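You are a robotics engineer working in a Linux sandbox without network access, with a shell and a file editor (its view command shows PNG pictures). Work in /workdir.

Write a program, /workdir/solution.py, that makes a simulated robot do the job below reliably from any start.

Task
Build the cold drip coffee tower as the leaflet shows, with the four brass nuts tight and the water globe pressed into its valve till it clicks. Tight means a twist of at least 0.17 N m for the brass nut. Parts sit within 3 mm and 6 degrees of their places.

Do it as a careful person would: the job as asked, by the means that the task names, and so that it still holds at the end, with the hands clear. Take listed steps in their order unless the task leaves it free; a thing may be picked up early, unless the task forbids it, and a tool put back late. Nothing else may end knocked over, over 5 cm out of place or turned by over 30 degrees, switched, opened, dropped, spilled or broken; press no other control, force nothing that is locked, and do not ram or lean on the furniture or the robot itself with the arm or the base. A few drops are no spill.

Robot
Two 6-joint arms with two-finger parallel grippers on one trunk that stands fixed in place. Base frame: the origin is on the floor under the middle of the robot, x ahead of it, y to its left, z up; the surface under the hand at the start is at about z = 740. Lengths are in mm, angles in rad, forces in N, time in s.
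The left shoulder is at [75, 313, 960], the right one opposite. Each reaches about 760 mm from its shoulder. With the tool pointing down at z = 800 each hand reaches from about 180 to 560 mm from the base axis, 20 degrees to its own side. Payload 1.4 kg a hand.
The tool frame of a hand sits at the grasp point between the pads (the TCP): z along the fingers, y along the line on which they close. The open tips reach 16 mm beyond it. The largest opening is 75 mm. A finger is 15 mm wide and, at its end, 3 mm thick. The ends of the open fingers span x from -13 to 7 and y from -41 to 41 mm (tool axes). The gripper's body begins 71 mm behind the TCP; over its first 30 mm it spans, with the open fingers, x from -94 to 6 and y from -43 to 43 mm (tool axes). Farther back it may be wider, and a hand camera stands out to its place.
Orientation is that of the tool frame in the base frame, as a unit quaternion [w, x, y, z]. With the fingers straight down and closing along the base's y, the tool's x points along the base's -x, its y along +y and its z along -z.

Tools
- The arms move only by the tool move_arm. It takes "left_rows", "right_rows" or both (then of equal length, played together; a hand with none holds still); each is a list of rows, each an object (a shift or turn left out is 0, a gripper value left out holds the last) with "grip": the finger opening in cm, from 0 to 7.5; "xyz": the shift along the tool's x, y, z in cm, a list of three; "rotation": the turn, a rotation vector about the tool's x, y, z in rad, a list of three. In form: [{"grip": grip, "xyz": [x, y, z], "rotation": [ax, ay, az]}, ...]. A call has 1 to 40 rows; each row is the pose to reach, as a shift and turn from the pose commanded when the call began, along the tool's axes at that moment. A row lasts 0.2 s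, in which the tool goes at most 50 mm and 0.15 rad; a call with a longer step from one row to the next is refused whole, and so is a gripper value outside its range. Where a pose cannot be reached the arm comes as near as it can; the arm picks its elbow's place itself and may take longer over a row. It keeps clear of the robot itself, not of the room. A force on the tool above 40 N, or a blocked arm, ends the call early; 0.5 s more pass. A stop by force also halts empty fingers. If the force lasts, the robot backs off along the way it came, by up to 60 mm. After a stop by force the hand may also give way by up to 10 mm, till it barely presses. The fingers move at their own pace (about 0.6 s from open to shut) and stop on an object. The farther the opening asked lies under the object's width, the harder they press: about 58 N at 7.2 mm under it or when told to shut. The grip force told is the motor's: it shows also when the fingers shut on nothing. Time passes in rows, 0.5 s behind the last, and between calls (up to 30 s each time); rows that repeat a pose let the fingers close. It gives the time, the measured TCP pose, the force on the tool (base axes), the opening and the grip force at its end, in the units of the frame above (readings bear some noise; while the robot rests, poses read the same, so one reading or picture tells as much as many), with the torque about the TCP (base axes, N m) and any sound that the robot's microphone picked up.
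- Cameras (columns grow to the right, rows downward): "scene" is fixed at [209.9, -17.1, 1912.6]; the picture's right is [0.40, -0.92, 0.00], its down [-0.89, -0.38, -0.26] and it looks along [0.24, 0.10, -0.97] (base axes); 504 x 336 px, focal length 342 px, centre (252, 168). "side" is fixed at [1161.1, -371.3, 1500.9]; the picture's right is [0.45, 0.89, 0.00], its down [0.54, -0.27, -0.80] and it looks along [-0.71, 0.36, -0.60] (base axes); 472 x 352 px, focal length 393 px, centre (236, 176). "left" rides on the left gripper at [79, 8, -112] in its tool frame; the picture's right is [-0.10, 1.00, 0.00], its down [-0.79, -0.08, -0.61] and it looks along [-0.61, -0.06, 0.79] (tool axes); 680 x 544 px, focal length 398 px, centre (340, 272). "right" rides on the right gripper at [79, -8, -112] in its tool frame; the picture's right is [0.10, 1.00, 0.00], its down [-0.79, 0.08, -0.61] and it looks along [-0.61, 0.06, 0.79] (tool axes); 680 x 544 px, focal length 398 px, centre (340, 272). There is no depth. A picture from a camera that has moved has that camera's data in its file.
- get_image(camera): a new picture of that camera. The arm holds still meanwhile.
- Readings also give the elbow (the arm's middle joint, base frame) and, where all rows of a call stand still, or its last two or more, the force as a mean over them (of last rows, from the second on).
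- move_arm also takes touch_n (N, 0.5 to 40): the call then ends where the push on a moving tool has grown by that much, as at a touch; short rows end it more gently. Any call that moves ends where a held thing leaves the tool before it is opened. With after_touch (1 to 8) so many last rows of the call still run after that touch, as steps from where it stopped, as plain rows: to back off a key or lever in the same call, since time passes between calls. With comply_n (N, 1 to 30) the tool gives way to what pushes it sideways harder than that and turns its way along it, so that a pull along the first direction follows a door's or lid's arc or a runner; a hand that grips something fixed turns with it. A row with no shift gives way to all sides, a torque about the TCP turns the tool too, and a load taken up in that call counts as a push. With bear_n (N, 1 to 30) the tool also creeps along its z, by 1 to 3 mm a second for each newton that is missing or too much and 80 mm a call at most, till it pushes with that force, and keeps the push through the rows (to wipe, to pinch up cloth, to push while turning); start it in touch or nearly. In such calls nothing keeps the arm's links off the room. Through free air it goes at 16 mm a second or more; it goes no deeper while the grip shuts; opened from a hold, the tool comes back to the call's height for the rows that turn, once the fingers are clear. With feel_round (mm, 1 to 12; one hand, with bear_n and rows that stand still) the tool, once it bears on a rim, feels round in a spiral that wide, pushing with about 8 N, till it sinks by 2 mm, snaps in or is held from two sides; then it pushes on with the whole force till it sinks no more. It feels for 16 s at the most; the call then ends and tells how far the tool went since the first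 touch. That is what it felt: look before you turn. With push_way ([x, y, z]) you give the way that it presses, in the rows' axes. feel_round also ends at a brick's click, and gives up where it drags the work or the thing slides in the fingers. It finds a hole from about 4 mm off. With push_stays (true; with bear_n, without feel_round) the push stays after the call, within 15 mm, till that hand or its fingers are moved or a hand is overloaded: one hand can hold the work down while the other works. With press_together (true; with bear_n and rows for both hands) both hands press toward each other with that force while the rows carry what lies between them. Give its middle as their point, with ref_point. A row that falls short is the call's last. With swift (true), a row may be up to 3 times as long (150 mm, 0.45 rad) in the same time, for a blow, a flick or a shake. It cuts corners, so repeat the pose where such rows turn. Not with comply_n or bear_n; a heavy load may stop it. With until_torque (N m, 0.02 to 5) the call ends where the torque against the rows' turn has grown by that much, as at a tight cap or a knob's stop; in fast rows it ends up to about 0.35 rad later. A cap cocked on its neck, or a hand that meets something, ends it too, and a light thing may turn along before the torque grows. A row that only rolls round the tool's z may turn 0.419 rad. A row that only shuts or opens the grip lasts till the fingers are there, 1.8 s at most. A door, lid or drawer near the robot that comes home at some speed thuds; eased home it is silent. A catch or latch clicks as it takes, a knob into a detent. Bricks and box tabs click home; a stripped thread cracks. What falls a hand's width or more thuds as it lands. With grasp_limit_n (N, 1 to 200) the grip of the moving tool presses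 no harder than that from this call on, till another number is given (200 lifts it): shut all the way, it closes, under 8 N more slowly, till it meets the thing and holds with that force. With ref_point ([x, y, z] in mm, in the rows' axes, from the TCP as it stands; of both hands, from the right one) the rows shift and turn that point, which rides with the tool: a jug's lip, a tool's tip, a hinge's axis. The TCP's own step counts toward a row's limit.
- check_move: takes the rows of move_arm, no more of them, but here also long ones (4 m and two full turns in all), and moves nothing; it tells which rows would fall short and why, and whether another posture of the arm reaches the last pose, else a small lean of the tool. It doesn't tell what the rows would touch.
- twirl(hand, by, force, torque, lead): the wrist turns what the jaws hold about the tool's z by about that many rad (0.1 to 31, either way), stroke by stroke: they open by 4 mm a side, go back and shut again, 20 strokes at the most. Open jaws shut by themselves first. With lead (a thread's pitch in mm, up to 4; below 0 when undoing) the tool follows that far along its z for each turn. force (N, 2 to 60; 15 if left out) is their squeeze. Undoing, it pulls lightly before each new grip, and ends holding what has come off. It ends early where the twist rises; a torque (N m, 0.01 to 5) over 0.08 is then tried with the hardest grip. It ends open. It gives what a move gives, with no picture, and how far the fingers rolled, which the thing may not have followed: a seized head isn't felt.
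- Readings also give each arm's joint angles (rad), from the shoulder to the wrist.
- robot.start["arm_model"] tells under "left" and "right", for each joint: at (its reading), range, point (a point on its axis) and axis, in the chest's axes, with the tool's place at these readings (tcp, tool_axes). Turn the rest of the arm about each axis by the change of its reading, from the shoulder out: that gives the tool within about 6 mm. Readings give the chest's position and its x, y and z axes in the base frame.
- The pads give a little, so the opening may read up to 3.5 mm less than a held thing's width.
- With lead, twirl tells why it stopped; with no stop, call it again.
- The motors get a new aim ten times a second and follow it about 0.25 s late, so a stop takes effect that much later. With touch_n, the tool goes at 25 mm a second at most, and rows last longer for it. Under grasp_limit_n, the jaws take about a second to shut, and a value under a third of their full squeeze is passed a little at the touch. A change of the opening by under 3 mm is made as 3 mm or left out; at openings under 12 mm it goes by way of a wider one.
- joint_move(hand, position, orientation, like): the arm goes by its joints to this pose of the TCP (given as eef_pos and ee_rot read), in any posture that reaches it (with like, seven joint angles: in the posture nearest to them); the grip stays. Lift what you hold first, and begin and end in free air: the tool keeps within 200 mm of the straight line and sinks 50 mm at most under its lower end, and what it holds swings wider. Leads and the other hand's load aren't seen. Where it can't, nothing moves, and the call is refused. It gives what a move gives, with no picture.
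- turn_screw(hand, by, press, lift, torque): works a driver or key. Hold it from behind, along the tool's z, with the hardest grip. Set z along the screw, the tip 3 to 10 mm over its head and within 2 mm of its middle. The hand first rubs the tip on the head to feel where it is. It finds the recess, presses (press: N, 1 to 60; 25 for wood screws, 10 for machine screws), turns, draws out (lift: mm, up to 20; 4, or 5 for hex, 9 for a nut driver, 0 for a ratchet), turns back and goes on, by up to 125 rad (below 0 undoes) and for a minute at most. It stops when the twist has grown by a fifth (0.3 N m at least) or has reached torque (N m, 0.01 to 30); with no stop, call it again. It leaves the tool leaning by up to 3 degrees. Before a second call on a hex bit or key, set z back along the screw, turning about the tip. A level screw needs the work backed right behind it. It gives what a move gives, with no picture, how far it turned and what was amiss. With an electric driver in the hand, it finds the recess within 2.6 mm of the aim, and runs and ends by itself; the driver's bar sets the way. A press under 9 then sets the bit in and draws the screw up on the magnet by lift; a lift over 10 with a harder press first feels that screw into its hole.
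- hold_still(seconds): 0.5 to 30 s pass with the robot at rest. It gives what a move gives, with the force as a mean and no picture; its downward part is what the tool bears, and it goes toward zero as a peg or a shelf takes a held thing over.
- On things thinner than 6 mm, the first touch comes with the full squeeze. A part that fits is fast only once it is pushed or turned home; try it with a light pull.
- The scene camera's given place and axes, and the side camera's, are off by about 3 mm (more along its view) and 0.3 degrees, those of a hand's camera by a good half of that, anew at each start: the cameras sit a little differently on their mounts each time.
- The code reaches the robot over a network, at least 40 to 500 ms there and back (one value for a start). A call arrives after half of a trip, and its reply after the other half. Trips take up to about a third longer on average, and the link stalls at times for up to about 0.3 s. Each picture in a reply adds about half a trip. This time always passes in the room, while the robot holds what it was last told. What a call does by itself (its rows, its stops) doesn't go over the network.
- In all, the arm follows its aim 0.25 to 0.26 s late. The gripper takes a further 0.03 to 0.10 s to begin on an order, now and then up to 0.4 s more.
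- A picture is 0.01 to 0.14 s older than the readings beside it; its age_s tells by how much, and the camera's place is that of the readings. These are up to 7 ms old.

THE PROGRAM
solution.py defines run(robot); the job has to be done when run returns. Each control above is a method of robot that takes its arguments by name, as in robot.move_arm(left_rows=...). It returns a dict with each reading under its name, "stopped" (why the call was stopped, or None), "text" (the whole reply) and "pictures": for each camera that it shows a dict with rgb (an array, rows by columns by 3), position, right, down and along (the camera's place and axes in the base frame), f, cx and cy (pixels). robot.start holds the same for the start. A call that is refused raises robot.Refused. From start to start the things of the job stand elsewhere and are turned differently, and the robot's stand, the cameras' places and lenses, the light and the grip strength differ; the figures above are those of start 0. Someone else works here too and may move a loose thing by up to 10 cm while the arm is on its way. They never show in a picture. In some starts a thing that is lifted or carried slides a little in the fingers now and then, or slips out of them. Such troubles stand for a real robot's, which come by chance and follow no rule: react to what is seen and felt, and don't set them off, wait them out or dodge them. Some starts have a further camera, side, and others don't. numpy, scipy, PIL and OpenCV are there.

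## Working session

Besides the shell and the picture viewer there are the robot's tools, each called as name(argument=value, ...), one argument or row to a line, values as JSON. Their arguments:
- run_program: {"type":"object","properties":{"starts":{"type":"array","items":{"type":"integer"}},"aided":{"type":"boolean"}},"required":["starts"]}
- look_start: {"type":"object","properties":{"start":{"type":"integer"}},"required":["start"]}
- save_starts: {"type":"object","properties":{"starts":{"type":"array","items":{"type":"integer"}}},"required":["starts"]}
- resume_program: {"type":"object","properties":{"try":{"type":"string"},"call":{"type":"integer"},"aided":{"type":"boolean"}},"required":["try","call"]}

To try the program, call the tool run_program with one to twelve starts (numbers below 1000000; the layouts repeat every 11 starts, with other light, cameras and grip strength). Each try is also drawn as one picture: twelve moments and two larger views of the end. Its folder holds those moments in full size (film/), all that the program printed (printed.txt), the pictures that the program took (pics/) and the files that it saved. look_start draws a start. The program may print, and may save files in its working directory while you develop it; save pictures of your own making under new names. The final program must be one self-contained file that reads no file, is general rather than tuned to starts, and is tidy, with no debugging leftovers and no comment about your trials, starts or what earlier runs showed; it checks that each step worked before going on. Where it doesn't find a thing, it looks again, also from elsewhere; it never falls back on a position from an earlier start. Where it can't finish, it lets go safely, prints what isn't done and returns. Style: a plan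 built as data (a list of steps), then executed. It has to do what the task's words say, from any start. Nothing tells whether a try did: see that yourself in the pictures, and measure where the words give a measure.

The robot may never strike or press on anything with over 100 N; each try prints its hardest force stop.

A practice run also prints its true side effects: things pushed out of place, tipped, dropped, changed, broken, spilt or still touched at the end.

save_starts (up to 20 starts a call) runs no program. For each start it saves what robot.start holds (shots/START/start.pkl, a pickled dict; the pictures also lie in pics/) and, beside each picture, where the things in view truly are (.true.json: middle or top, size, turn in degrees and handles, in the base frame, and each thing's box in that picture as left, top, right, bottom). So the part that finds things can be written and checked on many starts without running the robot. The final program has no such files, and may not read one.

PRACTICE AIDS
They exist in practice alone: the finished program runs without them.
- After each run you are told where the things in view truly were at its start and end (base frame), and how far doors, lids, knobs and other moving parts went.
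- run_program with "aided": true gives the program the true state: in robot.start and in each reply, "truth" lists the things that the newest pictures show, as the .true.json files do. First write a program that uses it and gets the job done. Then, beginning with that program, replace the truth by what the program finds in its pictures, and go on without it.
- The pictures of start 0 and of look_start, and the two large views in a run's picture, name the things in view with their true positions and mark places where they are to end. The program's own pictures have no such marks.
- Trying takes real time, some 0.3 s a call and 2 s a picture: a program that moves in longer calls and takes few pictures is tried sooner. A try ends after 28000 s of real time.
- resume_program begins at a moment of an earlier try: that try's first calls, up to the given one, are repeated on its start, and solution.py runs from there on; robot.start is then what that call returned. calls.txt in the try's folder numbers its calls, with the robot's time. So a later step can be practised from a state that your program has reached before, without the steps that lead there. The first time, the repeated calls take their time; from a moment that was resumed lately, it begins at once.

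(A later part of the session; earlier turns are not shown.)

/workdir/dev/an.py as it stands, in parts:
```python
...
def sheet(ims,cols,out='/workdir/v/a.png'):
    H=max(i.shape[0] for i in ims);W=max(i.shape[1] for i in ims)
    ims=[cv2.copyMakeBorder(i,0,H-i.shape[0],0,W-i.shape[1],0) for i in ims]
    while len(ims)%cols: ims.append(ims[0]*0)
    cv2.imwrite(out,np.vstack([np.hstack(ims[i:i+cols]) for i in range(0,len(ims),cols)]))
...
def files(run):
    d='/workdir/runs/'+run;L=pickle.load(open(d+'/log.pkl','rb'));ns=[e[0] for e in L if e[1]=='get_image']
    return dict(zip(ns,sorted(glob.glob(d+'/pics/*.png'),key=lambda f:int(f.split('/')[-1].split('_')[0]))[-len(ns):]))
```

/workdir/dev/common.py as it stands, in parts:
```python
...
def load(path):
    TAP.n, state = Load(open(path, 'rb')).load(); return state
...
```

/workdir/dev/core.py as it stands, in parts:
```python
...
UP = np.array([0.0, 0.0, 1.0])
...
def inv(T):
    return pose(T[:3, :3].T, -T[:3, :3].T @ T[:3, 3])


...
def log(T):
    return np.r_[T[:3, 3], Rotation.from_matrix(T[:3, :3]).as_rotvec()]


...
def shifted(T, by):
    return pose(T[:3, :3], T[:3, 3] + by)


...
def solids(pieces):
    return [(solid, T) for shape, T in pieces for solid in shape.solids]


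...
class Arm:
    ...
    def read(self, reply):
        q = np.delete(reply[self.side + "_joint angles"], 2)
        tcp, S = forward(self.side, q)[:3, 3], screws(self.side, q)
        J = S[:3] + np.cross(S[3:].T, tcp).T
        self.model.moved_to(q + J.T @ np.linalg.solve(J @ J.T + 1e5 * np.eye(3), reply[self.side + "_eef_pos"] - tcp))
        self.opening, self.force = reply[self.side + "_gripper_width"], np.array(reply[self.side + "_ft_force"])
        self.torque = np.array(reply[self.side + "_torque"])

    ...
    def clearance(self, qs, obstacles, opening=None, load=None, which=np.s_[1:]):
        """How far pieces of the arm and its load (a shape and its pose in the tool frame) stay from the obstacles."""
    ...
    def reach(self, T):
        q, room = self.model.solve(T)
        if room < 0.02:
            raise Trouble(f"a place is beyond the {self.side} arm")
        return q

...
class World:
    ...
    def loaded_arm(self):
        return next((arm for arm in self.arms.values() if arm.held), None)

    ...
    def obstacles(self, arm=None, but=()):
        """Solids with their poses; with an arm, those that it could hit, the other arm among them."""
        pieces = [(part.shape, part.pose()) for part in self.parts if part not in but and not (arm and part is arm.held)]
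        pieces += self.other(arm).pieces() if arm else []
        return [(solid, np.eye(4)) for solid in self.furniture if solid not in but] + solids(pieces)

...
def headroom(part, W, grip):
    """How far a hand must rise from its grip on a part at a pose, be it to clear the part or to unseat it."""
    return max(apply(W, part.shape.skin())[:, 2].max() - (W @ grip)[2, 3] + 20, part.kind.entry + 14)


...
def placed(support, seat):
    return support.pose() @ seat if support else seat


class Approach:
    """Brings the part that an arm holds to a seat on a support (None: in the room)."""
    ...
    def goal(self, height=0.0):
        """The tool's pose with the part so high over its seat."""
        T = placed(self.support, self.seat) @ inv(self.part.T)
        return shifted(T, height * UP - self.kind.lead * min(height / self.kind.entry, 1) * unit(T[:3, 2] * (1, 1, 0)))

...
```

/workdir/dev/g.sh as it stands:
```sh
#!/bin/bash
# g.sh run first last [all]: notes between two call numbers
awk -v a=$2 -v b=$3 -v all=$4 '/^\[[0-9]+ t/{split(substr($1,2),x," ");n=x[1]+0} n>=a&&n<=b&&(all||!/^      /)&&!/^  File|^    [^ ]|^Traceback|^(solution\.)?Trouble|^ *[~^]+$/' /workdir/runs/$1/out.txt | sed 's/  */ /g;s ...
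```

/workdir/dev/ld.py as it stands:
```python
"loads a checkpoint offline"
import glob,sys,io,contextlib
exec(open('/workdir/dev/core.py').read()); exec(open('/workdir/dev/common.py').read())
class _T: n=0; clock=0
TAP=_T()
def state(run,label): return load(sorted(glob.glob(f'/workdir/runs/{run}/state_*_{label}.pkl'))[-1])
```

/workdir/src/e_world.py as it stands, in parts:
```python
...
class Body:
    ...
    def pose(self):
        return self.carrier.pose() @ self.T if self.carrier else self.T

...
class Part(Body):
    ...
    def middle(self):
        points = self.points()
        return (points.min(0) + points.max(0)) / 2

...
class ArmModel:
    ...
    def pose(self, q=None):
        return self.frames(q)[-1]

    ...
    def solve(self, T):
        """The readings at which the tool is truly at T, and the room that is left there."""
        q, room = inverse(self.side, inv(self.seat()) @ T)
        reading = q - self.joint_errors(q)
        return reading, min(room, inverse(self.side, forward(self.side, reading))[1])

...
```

```bash
cd /workdir/dev; export OMP_NUM_THREADS=1 OPENBLAS_NUM_THREADS=1; cat > t7.py <<'E'
exec(open('ld.py').read())
for run,f in(('026_start28','235'),('026_start35','347')):
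    w,_=load(f'/workdir/runs/{run}/state_{f}_mishap.pkl');arm=w.loaded_arm();part=arm.held
    way=Approach(w,arm,*part.bound);T=way.goal(min(headroom(part,placed(*part.bound),inv(part.T)),part.kind.entry+26));goal=arm.reach(T)
    ob,ld=w.obstacles(arm),(part.shape,part.T)
    print(run,'from',arm.pose()[:3,3],'to',T[:3,3],'q',arm.q,goal,'room',arm.model.solve(T)[1],'clear',arm.clearance([arm.q,goal],ob,load=ld))
    for h in(20,40,80,120,160,200):
        r=[]
        for A in(arm.pose(),T):
            q,room=arm.model.solve(shifted(A,h*UP));r+=[round(room,2),arm.clearance([q],ob,load=ld).round(0)]
        print(' ',h,r)
    for p in w.parts:
        if 'pillar' in p.name and p is not part: print('  ',p.name,p.middle().round(),arm.clearance([arm.q,goal],solids([(p.shape,p.pose())]),load=ld).round())
E
python3 t7.py
```

```text
026_start28 from [336.59 341.35 894.59] to [442.16 -72.91 897.77] q [-0.22 -0.37  2.49  0.37  1.48 -0.12] [0.8  0.64 1.33 0.52 1.57 0.04] room 0.6369824888332966 clear [21.26 25.78]
  20 [np.float64(0.62), array([26.]), np.float64(0.57), array([32.])]
  40 [np.float64(0.69), array([29.]), np.float64(0.5), array([42.])]
  80 [np.float64(0.71), array([29.]), np.float64(0.33), array([44.])]
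  120 [np.float64(0.56), array([34.]), np.float64(0.14), array([60.])]
  160 [np.float64(0.41), array([59.]), np.float64(-0.08), array([60.])]
  200 [np.float64(0.26), array([60.]), np.float64(-0.33), array([60.])]
   pillar rack [368. 268. 750.] [27. 60.]
   dark pillar [407.  88. 830.] [60. 59.]
   dark pillar [507. -11. 830.] [60. 49.]
   dark pillar [341. 292. 826.] [21. 60.]
   pale pillar [398. 196. 826.] [60. 60.]
   pale pillar [394. 245. 826.] [60. 60.]
   pale pillar [391. 295. 825.] [29. 60.]
   pale pillar [387. 345. 826.] [28. 60.]
026_start35 from [365.08 342.04 894.23] to [298.73  63.52 896.57] q [-0.17 -0.06  2.24  0.51  1.48 -0.31] [ 0.81  0.05  2.11  0.5   1.53 -0.17] room 0.9419831349611951 clear [27.75 25.93]
  20 [np.float64(0.86), array([31.]), np.float64(0.87), array([34.])]
  40 [np.float64(0.78), array([31.]), np.float64(0.79), array([44.])]
  80 [np.float64(0.62), array([31.]), np.float64(0.63), array([47.])]
  120 [np.float64(0.46), array([38.]), np.float64(0.47), array([60.])]
  160 [np.float64(0.3), array([60.]), np.float64(0.31), array([60.])]
  200 [np.float64(0.14), array([60.]), np.float64(0.13), array([60.])]
   pillar rack [385. 264. 750.] [28. 60.]
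   dark pillar [456.  -3. 830.] [60. 60.]
   dark pillar [375. 113. 830.] [60. 52.]
   dark pillar [382. -54. 830.] [60. 60.]
   pale pillar [401. 188. 826.] [60. 60.]
   pale pillar [407. 238. 826.] [60. 60.]
   pale pillar [413. 287. 825.] [32. 60.]
   pale pillar [418. 337. 826.] [31. 60.]
```

```bash
cd /workdir/dev; export OMP_NUM_THREADS=1 OPENBLAS_NUM_THREADS=1; python3 - <<'E'
import pickle,glob,re,numpy as np
for d in sorted(glob.glob('../runs/02[356]_start*')):
    L=pickle.load(open(d+'/log.pkl','rb'));T=open(d+'/out.txt').read()
    fits=[(int(a),b) for a,b in re.findall(r'\[(\d+) t\d+\] fit (.*?) (?:left|right)',T)]
    for n,name,k,r in L:
        if r.get('stopped') and 'left the tool' in r['stopped'] and not k.get('swift'):
            s='left' if 'left_rows' in k else 'right'
            print(d.split('/')[-1],n,[b for a,b in fits if a<n][-1:],r['stopped'][:18],len(k[s+'_rows']),np.round(r[s+'_eef_pos']),'w',r[s+'_gripper_width'],r.get('heard'))
E
./g.sh 026_start34 340 385 | grep -vE "gap|aligned|pick miss"; python3 - <<'E'
from an import *
ims=[]
for run,ns in(('026_start24',(411,412,413,414)),('026_start26',(845,846,847,848))):
    F=files(run)
    for n in ns:
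        if n in F and 'left' not in F[n]: ims.append(cv2.resize(cv2.imread(F[n]),(680,500)))
sheet(ims,3)
E
```

```text
023_start10 579 ['shelf'] stopped in row 9 ( 26 [570. 197. 967.] w 0.0 None
023_start2 538 ['nut'] stopped in row 21  22 [ 325. -105.  796.] w 36.8 thud, thud, thud, thud
023_start5 62 [] stopped in row 17  17 [ 439. -331.  776.] w 0.0 None
023_start7 53 [] stopped in row 14  25 [ 367. -124.  821.] w 0.0 None
023_start7 613 ['shelf'] stopped in row 13  31 [ 409.  378. 1096.] w 0.0 thud
023_start8 599 ['shelf'] stopped in row 4 ( 28 [622. 180. 893.] w 0.0 None
025_start20 561 ['nut'] stopped in row 6 ( 6 [346. 111. 773.] w 0.0 None
026_start24 410 ['filter'] stopped in row 7 ( 18 [ 479. -150.  969.] w 0.0 thud
026_start26 483 ['nut'] stopped in row 6 ( 6 [ 472. -151.  783.] w 0.0 None
026_start26 844 ['valve'] stopped in row 7 ( 21 [ 560. -178.  998.] w 0.0 None
026_start34 337 ['shelf'] stopped in row 8 ( 11 [570. 413. 788.] w 0.0 None
026_start34 781 ['nut'] stopped in row 6 ( 28 [403. 163. 856.] w 0.0 None
[341 t774] MISHAP
[350 t803] confirm shelf [559.6 382.7 745.97] 0.01 [1.65, 1.33]
[350 t803] fit shelf left 0.0 30.0 [-4.27 40. 18.39]
[358 t821] closed 40.7 [-0.42 0.53 0.11] [0.07 -0.15 -0.03]
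[359 t824] lifted 40.5 [-0.1 -0.4 -4.]
[379 t870] placed shelf [0.57 -0.26 0.39] [-0.12 0.01 -0.09]
[380 t870] fit cup right 0.0 51.0 [0.93 -3.47 32.33]
```

View /workdir/v/a.png

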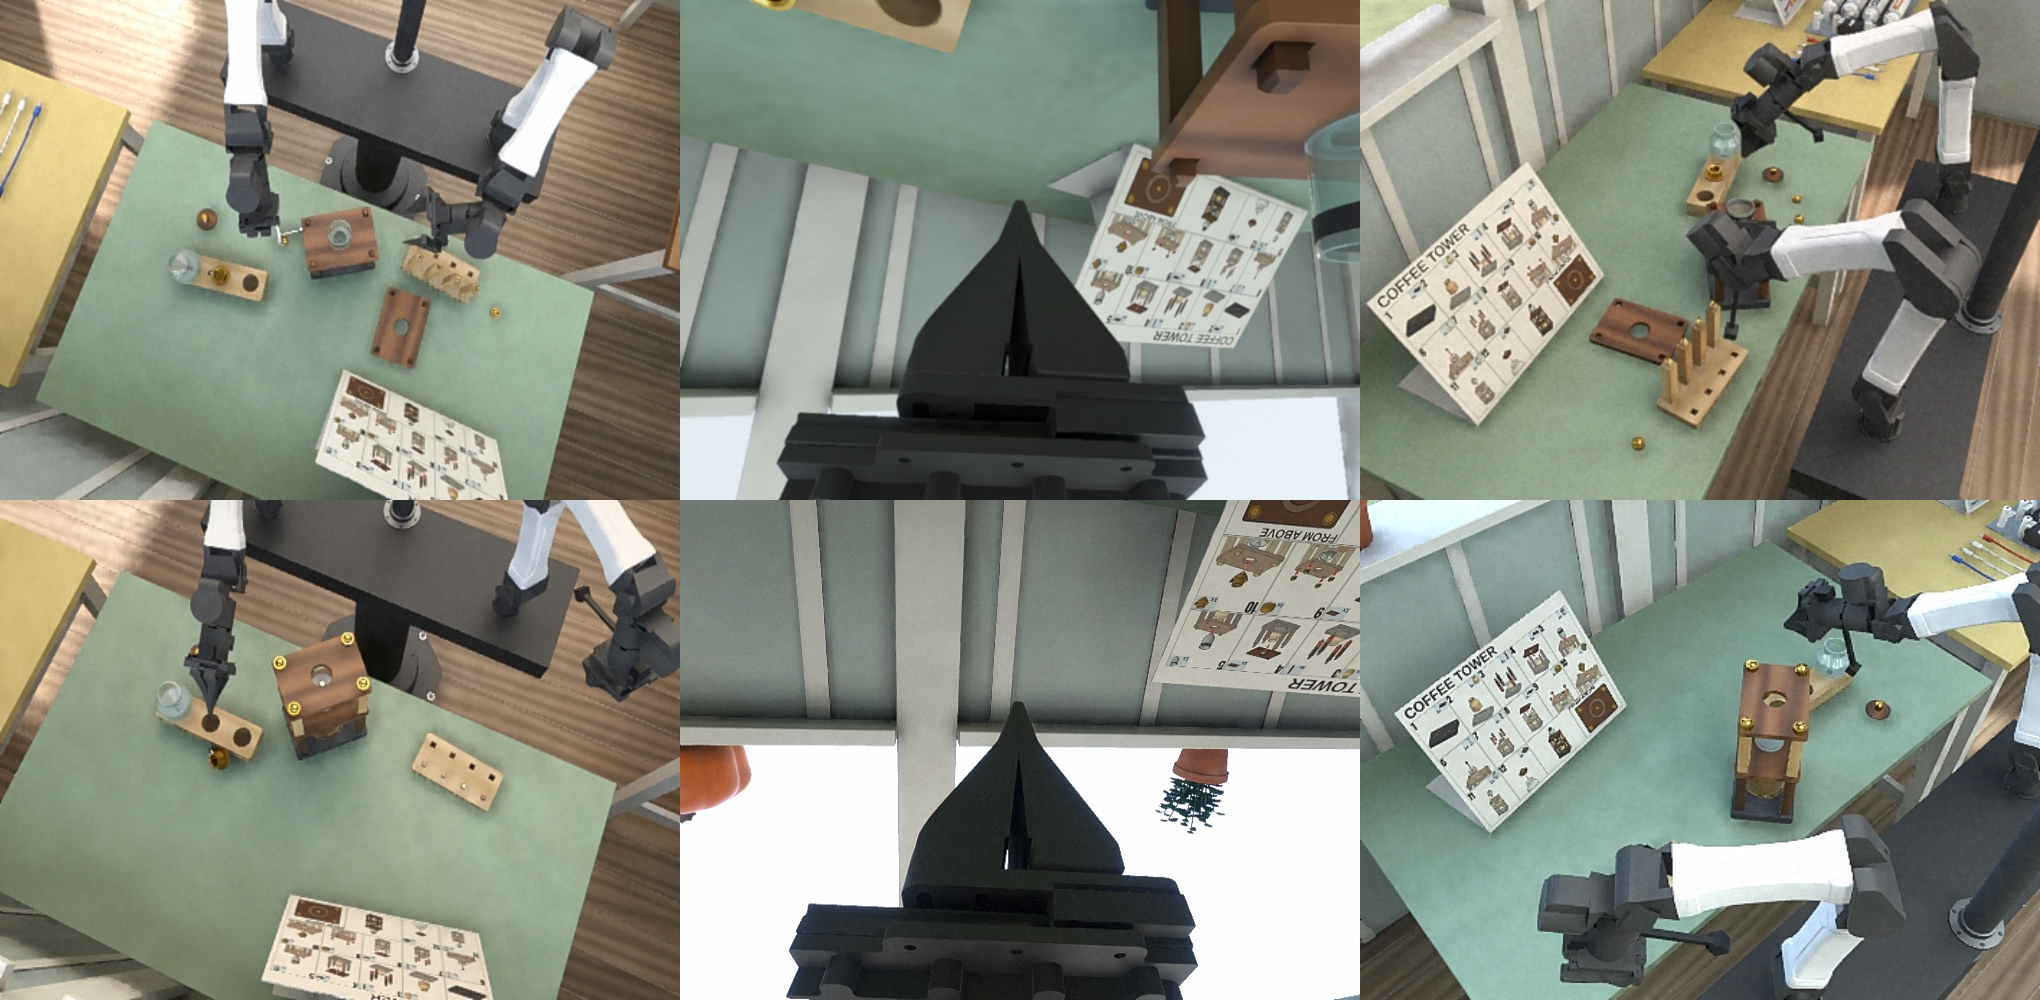

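```bash
cd /workdir; wc -l src/*.py; cat src/a_geom.py src/b_shape.py src/c_parts.py
```

```text
  159 src/a_geom.py
  129 src/b_shape.py
  181 src/c_parts.py
  226 src/d_view.py
  165 src/e_world.py
  263 src/f_arm.py
  136 src/g_room.py
  189 src/h_find.py
  314 src/i_hand.py
  131 src/j_base.py
  110 src/k_nuts.py
   59 src/z_plan.py
 2062 total
"""Builds the cold drip coffee tower.

Every part is known by its shape and is tracked by its edges in the pictures. One Kalman filter
holds the places of the parts together with the errors of the arms and cameras, so each look
also calibrates the hand that took it. PLAN, at the end of the file, lists the leaflet's steps.
Lengths are in mm and angles in rad; a pose is a 4 x 4 matrix.
"""
import contextlib
import functools
import itertools
from collections import Counter
from dataclasses import dataclass

import cv2
import numpy as np
from scipy.spatial import ConvexHull
from scipy.spatial.distance import cdist
from scipy.spatial.transform import Rotation

TABLE = 740.0
UP = np.array([0.0, 0.0, 1.0])


class Trouble(Exception):
    """A step did not come out as it should."""


# ---------------------------------------------------------------------------------- geometry

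def rx(a):
    c, s = np.cos(a), np.sin(a)
    return np.array([[1, 0, 0], [0, c, -s], [0, s, c]])


def ry(a):
    c, s = np.cos(a), np.sin(a)
    return np.array([[c, 0, s], [0, 1, 0], [-s, 0, c]])


def rz(a):
    c, s = np.cos(a), np.sin(a)
    return np.array([[c, -s, 0], [s, c, 0], [0, 0, 1]])


def pose(R, p):
    T = np.zeros((4, 4))
    T[:3, :3], T[:3, 3], T[3, 3] = R, p, 1
    return T


def at(x, y, z, yaw=0.0):
    return pose(rz(yaw), (x, y, z))


def inv(T):
    return pose(T[:3, :3].T, -T[:3, :3].T @ T[:3, 3])


def exp(x):
    """The pose of a shift and a rotation vector."""
    return pose(cv2.Rodrigues(np.array(x[3:], float))[0], x[:3])


def log(T):
    return np.r_[T[:3, 3], Rotation.from_matrix(T[:3, :3]).as_rotvec()]


def adjoint(T):
    """Carries a small shift and turn from the frame T into the frame that T is given in."""
    R, p = T[:3, :3], T[:3, 3]
    return np.block([[R, np.cross(p, R.T).T], [np.zeros((3, 3)), R]])


def apply(T, points):
    return np.asarray(points) @ T[:3, :3].T + T[:3, 3]


def shifted(T, by):
    return pose(T[:3, :3], T[:3, 3] + by)


def unit(v):
    return v / np.maximum(np.linalg.norm(v, axis=-1, keepdims=True), 1e-9)


def wrap(a, period=2 * np.pi):
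    return (a + period / 2) % period - period / 2


def yaw_of(T):
    return np.arctan2(T[1, 0] - T[0, 1], T[0, 0] + T[1, 1])


def lean_of(T):
    return np.arccos(np.clip(T[2, 2], -1, 1))


def hand_pose(point, heading, tilt):
    """A hand with level jaws whose fingers lean from straight down towards the heading."""
    return pose(rz(heading) @ ry(np.pi - tilt), point)


# -------------------------------------------------------------------------------- kinematics

SIDE = {"left": -1.0, "right": 1.0}
JOINT_LOW = np.array([-2.583, -1.536, 0.035, -1.536, 0.035, -2.059])
JOINT_HIGH = np.array([3.019, 2.059, 3.054, 1.536, 3.107, 2.059])
UPPER_ARM, FOREARM, WRIST, HAND = 264.0, np.array([-60.0, 0, 245]), 74.0, np.array([44.0, 0, 166.3])


def shoulder(side):
    return np.array([60.0, -300 * SIDE[side], 960.0])


def frames(side, q):
    """The frames of the six links, each at its joint, and of the tool."""
    s, out = SIDE[side], []
    R, p = np.eye(3), shoulder(side)
    for step, turn in (((0, 0, 0), rz(s * q[0])), ((20, 0, 0), ry(q[1])), ((0, 0, UPPER_ARM), ry(q[2])),
                       (FOREARM, ry(q[3])), ((0, 0, WRIST), rx(s * (q[4] - np.pi / 2))),
                       ((0, 0, 0), rz(s * q[5])), (HAND, np.eye(3))):
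        p, R = p + R @ step, R @ turn
        out.append(pose(R, p))
    return out


def forward(side, q):
    return frames(side, q)[-1]


def axes(side, F):
    """The directions of the joints' axes, given the links' frames."""
    s = SIDE[side]
    return np.array([s * F[0][:3, 2], F[1][:3, 1], F[2][:3, 1], F[3][:3, 1], s * F[4][:3, 0], s * F[5][:3, 2]])


def screws(side, q):
    """How the tool moves with each joint, as columns of shift (at the origin) and turn."""
    F = frames(side, q)
    return np.c_[np.cross([T[:3, 3] for T in F[:6]], axes(side, F)), axes(side, F)].T


def inverse(side, T):
    """The joints for a tool pose, and the room (rad) that they leave to their limits and to full stretch."""
    s, fore = SIDE[side], np.linalg.norm(FOREARM)
    wrist = T[:3, 3] - T[:3, :3] @ HAND - shoulder(side)
    swing = np.arctan2(wrist[1], wrist[0])
    M = rz(-swing) @ T[:3, :3]
    pitch = wrap(np.arctan2(M[0, 2], M[2, 2]) - 2.1) + 2.1
    out, up = np.hypot(wrist[0], wrist[1]) - 20 - WRIST * np.sin(pitch), wrist[2] - WRIST * np.cos(pitch)
    cosine = (out ** 2 + up ** 2 - UPPER_ARM ** 2 - fore ** 2) / (2 * UPPER_ARM * fore)
    bend = np.arccos(np.clip(cosine, -1, 1))
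    q2 = np.arctan2(out, up) - np.arctan2(fore * np.sin(bend), UPPER_ARM + fore * np.cos(bend))
    q3 = bend + np.arctan2(-FOREARM[0], FOREARM[2])
    q = np.array([s * swing, q2, q3, pitch - q2 - q3, np.pi / 2 - s * np.arcsin(np.clip(M[1, 2], -1, 1)),
                  s * np.arctan2(M[1, 0], M[1, 1])])
    return q, min(np.min(q - JOINT_LOW), np.min(JOINT_HIGH - q), 1.2 * (0.99 - cosine))


# ------------------------------------------------------------------------------------ shapes

def circle(r, z, n=36):
    a = np.arange(n) * 2 * np.pi / n
    return np.c_[r * np.cos(a), r * np.sin(a), np.full(n, float(z))]


def rectangle(a, b, z, r=0.0):
    """The corners of an a by b rectangle at height z, rounded with radius r."""
    return np.array([[sx * (a / 2 - r) + r * np.cos(t + k * np.pi / 2), sy * (b / 2 - r) + r * np.sin(t + k * np.pi / 2), z]
                     for k, (sx, sy) in enumerate(((1, 1), (-1, 1), (-1, -1), (1, -1)))
                     for t in (np.linspace(0, np.pi / 2, 5) if r else [0])])


def fence(a, b, z=0.0):
    """Points all along the sides of an a by b rectangle."""
    corners = rectangle(a, b, z)
    return np.vstack([np.linspace(p, q, 5)[1:] for p, q in zip(corners, np.roll(corners, 1, 0))])


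def square(a, z):
    return rectangle(a, a, z)


def lathe(*profile, n=36):
    """The corners of a turned part whose profile is given as radius, height, radius, height ..."""
    return np.vstack([circle(r, z, n) for r, z in zip(profile[::2], profile[1::2])])


def box(x, y, z):
    """All points that have these coordinates."""
    return np.stack(np.meshgrid(x, y, z, indexing="ij"), -1).reshape(-1, 3).astype(float)


class Solid:
    """A convex lump: its faces as planes, a ball around it, and points spread over its skin."""

    def __init__(self, corners, opaque=True):
        self.hull, self.opaque = ConvexHull(corners), opaque
        planes = self.hull.equations
        self.planes = planes[np.unique(np.round(planes, 3), axis=0, return_index=True)[1]]
        self.middle = (corners.min(0) + corners.max(0)) / 2
        self.radius = np.linalg.norm(corners - self.middle, axis=1).max()

    def skin(self, spacing):
        points = [self.hull.points[self.hull.vertices]]
        for corners in self.hull.points[self.hull.simplices]:
            n = int(np.linalg.norm(corners - np.roll(corners, 1, 0), axis=1).max() / spacing * 2) + 1
            points.append(np.array([(i, j, n - i - j) for i in range(n + 1) for j in range(n + 1 - i)]) @ corners / n)
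        points = np.vstack(points)
        return points[np.unique(np.round(points / spacing), axis=0, return_index=True)[1]]

    def distance(self, points):
        """A lower bound of each point's distance; negative inside."""
        return (points @ self.planes[:, :3].T + self.planes[:, 3]).max(-1)

    def hides(self, eye, points):
        towards = (points - eye) @ self.planes[:, :3].T
        t = -(self.planes[:, :3] @ eye + self.planes[:, 3] + 0.5) / np.where(np.abs(towards) < 1e-9, 1e-9, towards)
        return np.where(towards < 0, t, 0).max(1) < np.where(towards >= 0, t, 1).min(1)


class Shape:
    """Convex solids, and samples along the edges that a camera can find.

    A sample is a point, its edge's direction, the normals of the two faces that meet there, and
    whether the edge is a crease, which shows also where it is not part of the outline. Warmth is
    the least logarithm of red over blue that the shape shows beside its edges.
    """

    def __init__(self, warmth=-9.0, step=3.0, spacing=9.0):
        self.step, self.spacing, self.edges, self.solids, self._skin = step, spacing, np.zeros((0, 13)), [], None
        self.warmth, self.paints, self.period = warmth, [], 0.0

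    def edge(self, a, b, first=UP, second=UP, crease=True):
        n = max(1, round(np.linalg.norm(b - a) / self.step))
        samples = [np.r_[a + (b - a) * (i + 0.5) / n, unit(b - a), first, second, crease] for i in range(n)]
        self.edges = np.vstack([self.edges] + samples)
        return self

    def rim(self, loop, facing=UP):
        """A closed edge that is seen from one side; from all sides if it faces nowhere."""
        for a, b in zip(loop, np.roll(loop, -1, 0)):
            self.edge(a, b, facing, facing)
        return self

    def lump(self, *loops, opaque=True):
        """A solid whose edges are not looked for."""
        self.solids.append(Solid(np.vstack(loops), opaque))
        return self

    def outline(self, *loops, creases=True, where=lambda a, b: True):
        hull = ConvexHull(np.vstack(loops))
        normals = hull.equations[:, :3]
        for i, corners in enumerate(hull.simplices):
            for k, j in enumerate(hull.neighbors[i]):
                a, b = hull.points[np.delete(corners, k)]
                if j > i and normals[i] @ normals[j] < 0.99999 and where(a, b):
                    self.edge(a, b, normals[i], normals[j], creases and normals[i] @ normals[j] < 0.8)
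        return self

    def solid(self, *loops, opaque=True, **options):
        return self.lump(*loops, opaque=opaque).outline(*loops, **options)

    def paint(self, colour, *points):
        """Level points at which a colour shows from above while the shape rests on the table."""
        self.paints.append((colour, np.vstack(points)))
        return self

    def repeats(self, period):
        """The turn after which the shape looks the same; it is 0 for a round one."""
        self.period = period
        return self

    def skin(self):
        if self._skin is None:
            self._skin = np.vstack([solid.skin(self.spacing) for solid in self.solids])
        return self._skin

    def lying(self, lean):
        """The pose in which the shape lies on the ground over the origin, tipped by an angle."""
        points = self.skin() @ ry(lean).T
        return pose(ry(lean), (-(points[:, 0].min() + points[:, 0].max()) / 2, 0, -points[:, 2].min()))


def upright_edges(a, b):
    return abs(a[2] - b[2]) > 0.1


# ------------------------------------------------------------------------------------- parts
# A part's origin is the middle of the face on which it rests.

CORNERS = [np.array([x, y, 0.0]) for x in (70, -70) for y in (45, -45)]
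SLOTS = (75, 25, -25, -75)
WOODEN, BRAZEN = 0.17, 0.45

# Mean and spread of the logarithms of brightness, red over green and blue over green, against the table's.
COLOURS = {"table": ((-0.08, 0.0, 0.0), (0.22, 0.04, 0.04)), "stone": ((-0.4, 0.08, 0.18), (0.25, 0.05, 0.05)),
           "brown": ((-0.5, 0.39, -0.1), (0.35, 0.06, 0.07)), "wood": ((-0.05, 0.25, -0.17), (0.22, 0.05, 0.08)),
           "brass": ((-0.3, 0.33, -0.8), (0.5, 0.13, 0.27)), "amber": ((-0.45, 0.22, -0.27), (0.22, 0.07, 0.13)),
           "white": ((0.45, 0.11, 0.11), (0.15, 0.05, 0.05)), "glass": ((0.07, 0.02, 0.11), (0.15, 0.04, 0.035))}


def base_shape():
    shape = Shape().solid(rectangle(174, 124, 0, 5.75), rectangle(174, 124, 24, 5.75))
    shape.outline(lathe(45.15, 24, 45.15, 30.25)).rim(circle(40.05, 24))
    for corner in CORNERS:
        shape.rim(square(11.1, 23.5) + corner)
    return shape.paint("stone", fence(160, 110, 24), circle(25, 24, 6)).paint("table", fence(200, 150)).repeats(np.pi)


def shelf_shape():
    shape = Shape().solid(rectangle(170, 120, 0, 6), rectangle(170, 120, 12, 6)).rim(circle(22.1, 12))
    for corner in CORNERS:
        shape.rim(square(14.75, 12) + corner)
    shape.paint("brown", fence(160, 110, 12), circle(32, 12, 8)).paint("table", circle(10, 0, 6))
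    return shape.paint("table", fence(186, 136)).repeats(np.pi)


def dark_pillar_shape():
    shape = Shape(WOODEN).solid(square(20, 0), square(20, 120))
    shape.solid(square(11, 120), square(11, 143), square(6.5, 146))
    shape.solid(square(11, 0), square(11, -11), square(6.5, -14))
    return shape.paint("brown", fence(96, 8, 18)).paint("table", fence(184, 46, 4)).repeats(np.pi / 2)


def pale_pillar_shape():
    shape = Shape(WOODEN).solid(square(20, 0), square(20, 110))
    shape.solid(square(11, 110), square(11, 118)).solid(lathe(3, 118, 3, 132, n=12))
    return shape.paint("wood", fence(84, 8, 18)).paint("table", fence(156, 46, 4)).repeats(np.pi / 2)


def pillar_rack_shape():
    shape = Shape(WOODEN).solid(rectangle(190, 90, 0, 6), rectangle(190, 90, 19, 6))
    shape.paint("wood", fence(180, 80, 19)).paint("table", fence(224, 124)).paint("wood", box(SLOTS, (25,), (115,)))
    return shape.paint("brown", box(SLOTS, (-25,), (100,))).paint("brown", box(SLOTS, (-25,), (140,))).repeats(2 * np.pi)


def glass_rack_shape():
    shape = Shape(WOODEN).solid(rectangle(244, 72, 0, 6), rectangle(244, 72, 40, 6))
    shape.paint("wood", box((-114, -45, -25, 25), (-29, 29), (40,))).paint("brass", circle(19, 46, 8))
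    return shape.paint("glass", circle(35, 78, 12) + (82, 0, 0)).paint("table", fence(280, 110)).repeats(2 * np.pi)


def vessel(body, neck, top, creases, opaque):
    """A turned glass body with a straight neck of that radius up to its top."""
    shape = Shape().solid(lathe(*body), creases=creases, opaque=opaque)
    return shape.solid(lathe(neck, body[-1], neck, top), creases=False, opaque=False, where=upright_edges).rim(circle(neck, top), 0 * UP)


def carafe_shape():
    shape = vessel((37.8, 0, 39, 1.2, 39, 44.2, 23, 67), 23, 90.3, creases=False, opaque=True)
    return shape.paint("amber", circle(31, 40, 12), circle(12, 40, 4)).paint("table", circle(54, 35, 12))


def globe_shape():
    shape = vessel((13.2, 0, 39, 19.5, 39, 51, 26, 68.5), 26, 84.5, creases=True, opaque=False)
    return shape.lump(lathe(12, 0, 12, -18), opaque=False)


def cup_shape():
    shape = Shape().solid(lathe(27.25, 0, 27.25, 62.3), creases=False, opaque=False, where=upright_edges)
    shape.rim(circle(27.25, 62.3), 0 * UP).solid(lathe(27.5, 44.3, 27.5, 56.3))
    return shape.lump(lathe(19, 0, 19, -10, 4, -30), opaque=False)


def filter_shape():
    shape = Shape().solid(lathe(24, 0, 24, 4)).solid(lathe(2.5, 4, 2.5, 62, n=12)).solid(lathe(7.1, 62, 7.1, 74, 5.1, 76, n=16))
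    return shape.paint("white", circle(16, 4, 12)).paint("table", circle(32, 0, 12))


def valve_shape():
    shape = Shape().solid(lathe(25, 0, 25, 4)).solid(lathe(17, 4, 17, 22)).lump(lathe(19, 0, 19, -10, 4, -28))
    return shape.solid(apply(pose(ry(np.pi / 2), (0, 0, 13.7)), lathe(4.7, 24.3, 4.7, 29.2, n=16))).repeats(2 * np.pi)


def lid_shape():
    shape = Shape().solid(lathe(28.2, 8, 28.2, 12.5)).solid(lathe(8, 12.5, 8, 30.2, 6, 32.2, n=20)).solid(lathe(20.5, 0, 20.5, 8))
    return shape.paint("brown", circle(21, 12, 12)).paint("brass", circle(3, 26, 4)).paint("table", circle(38, 6, 12))


def nut_shape():
    shape = Shape(BRAZEN, step=2.0).solid(lathe(11.9, 0, 11.9, 10.4)).lump(lathe(9.2, 10.4, 7.3, 14, 3, 16.5))
    shape.rim(circle(9.5, 10.4, 24)).rim(circle(3.7, 0, 20), -UP)
    return shape.paint("brass", circle(7, 9, 8)).paint("table", circle(22, 4, 12))


TIPS, PADS = np.array([2.0, 0, 12]), np.array([-2.0, 0, 3])
STEEP = (23, 30, 37, 44, 51, 58, 65, 72, 80, 88)


def hold(point, tip=TIPS, heading=0.0, cost=0.0):
    """A way to hold a part: its point, the tool's point that goes there, the hand's heading on it, and what speaks against it."""
    return point, tip, heading, cost


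@dataclass
class Kind:
    """What is known of a kind of part."""
    shape: Shape
    weight: float = 0.0
    width: float = 0.0                          # between the fingers
    holds: tuple = ()
    tilts: tuple = (16, 23, 30, 37, 44, 51)     # of the hand against the part's axis, in degrees
    play: float = 9.0                           # beside each open finger
    entry: float = 0.0                          # the height over its seat at which the part meets what takes it
    push: float = 2.0                           # the force that seats it
    lead: float = 0.0                           # how far to aim short, since a soft arm creeps outward at a touch
    rests: tuple = (0,)                         # the leans in which it can lie on the table
    least: float = 0.45                         # the share of its edges that a picture must show
    landmark: bool = False
    snaps: bool = False

    @property
    def opening(self):
        return self.width + 2 * self.play


def pillar_kind(shape, weight, z, lead):
    holds = hold((0, 0, z), PADS), hold((0, 0, z + 12), PADS, cost=0.4), hold((0, 0, z), cost=1)
    return Kind(shape, weight, 20, holds, STEEP + (100, -80), 6.5, 14, 4, lead, (np.pi / 2,), landmark=True)


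KINDS = {
    "base": Kind(base_shape(), landmark=True),
    "pillar rack": Kind(pillar_rack_shape(), landmark=True),
    "glass rack": Kind(glass_rack_shape(), least=0.4, landmark=True),
    "carafe": Kind(carafe_shape(), 1.2, 46, (hold((0, 0, 74)),), entry=6.3, least=0.4),
    "dark pillar": pillar_kind(dark_pillar_shape(), 0.35, 91, 1.3),
    "pale pillar": pillar_kind(pale_pillar_shape(), 0.3, 80, 0.6),
    "shelf": Kind(shelf_shape(), 1.6, 40, (hold((0, 40, 7)), hold((0, -40, 7))), entry=26, push=3, least=0.5, landmark=True),
    "cup": Kind(cup_shape(), 0.7, 55, (hold((0, 0, 32), PADS), hold((0, 0, 50), PADS, cost=0.5)), STEEP, entry=30),
    "filter": Kind(filter_shape(), 0.3, 14, (hold((0, 0, 68), (TIPS + PADS) / 2), hold((0, 0, 68), cost=0.4)), entry=58, push=1),
    "nut": Kind(nut_shape(), 0.4, 24, (hold((0, 0, 7.7)),), (16, *STEEP[:6], -43, 100, -80, 147, -133), 7, 3.4,
                rests=(0, np.pi / 2, 2.67, np.pi)),
    "valve": Kind(valve_shape(), 1.5, 46, tuple(hold((6, 0, 13), heading=s * np.pi / 2) for s in (1, -1)), STEEP, 4.5, 28),
    "globe": Kind(globe_shape(), 1.5, 52, (hold((0, 0, 77), PADS),), STEEP[3:], entry=18, least=0.38, snaps=True),
    "lid": Kind(lid_shape(), 0.4, 16, (hold((0, 0, 22)),), (40, 44, 48, 52, 56), entry=8, least=0.4),
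}


def finger_shape(s):
    """A finger of the shut hand in the tool frame; s is the sign of its side."""
    def cut(z, back, thick):
        return box((back, 4), (0, s * thick), (z,))
    shape = Shape().lump(cut(16.5, -4, 2.5), cut(-8, -19, 9))
    return shape.lump(cut(-8, -19, 9), cut(-44, -51, 23), cut(-58, -68, 27)).lump(cut(-56, -72, 27), cut(-68, -92, 27))


def palm_shape(side):
    shape = Shape(spacing=14.0).lump(box((-94, 6), (-43, 43), (-62, -84))).lump(box((-92, -70), (-15, 15), (-84, -112)))
    shape.lump(apply(mount(side), box((-13, 13), (-13, 13), (-25, -1))), opaque=False)
    return shape.lump(lathe(29, -84, 29, -190, n=12) + (-44, 0, 0)).lump(box((70, -20), (-10, 10), (-116, -126)), opaque=False)


def wrist_shape():
    return Shape(spacing=24.0).lump(box((-105, 35), (-36, 36), (40, 106))).lump(box((-36, 36), (-45, 45), (-36, 40)))


def link_shape(start, end):
    return Shape(spacing=30.0).lump(box((-38, 38), (-42, 42), (-36, 36)) + start, box((-34, 34), (-40, 40), (0,)) + end)


def mount(side):
    """Where a hand's camera sits in the tool frame."""
    s = SIDE[side]
    R = np.array([[0.098 * s, 0.995, 0], [-0.787, 0.077 * s, -0.612], [-0.609, 0.06 * s, 0.791]]).T
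    return pose(Rotation.from_matrix(R).as_matrix(), (79, -7.6 * s, -112))
```

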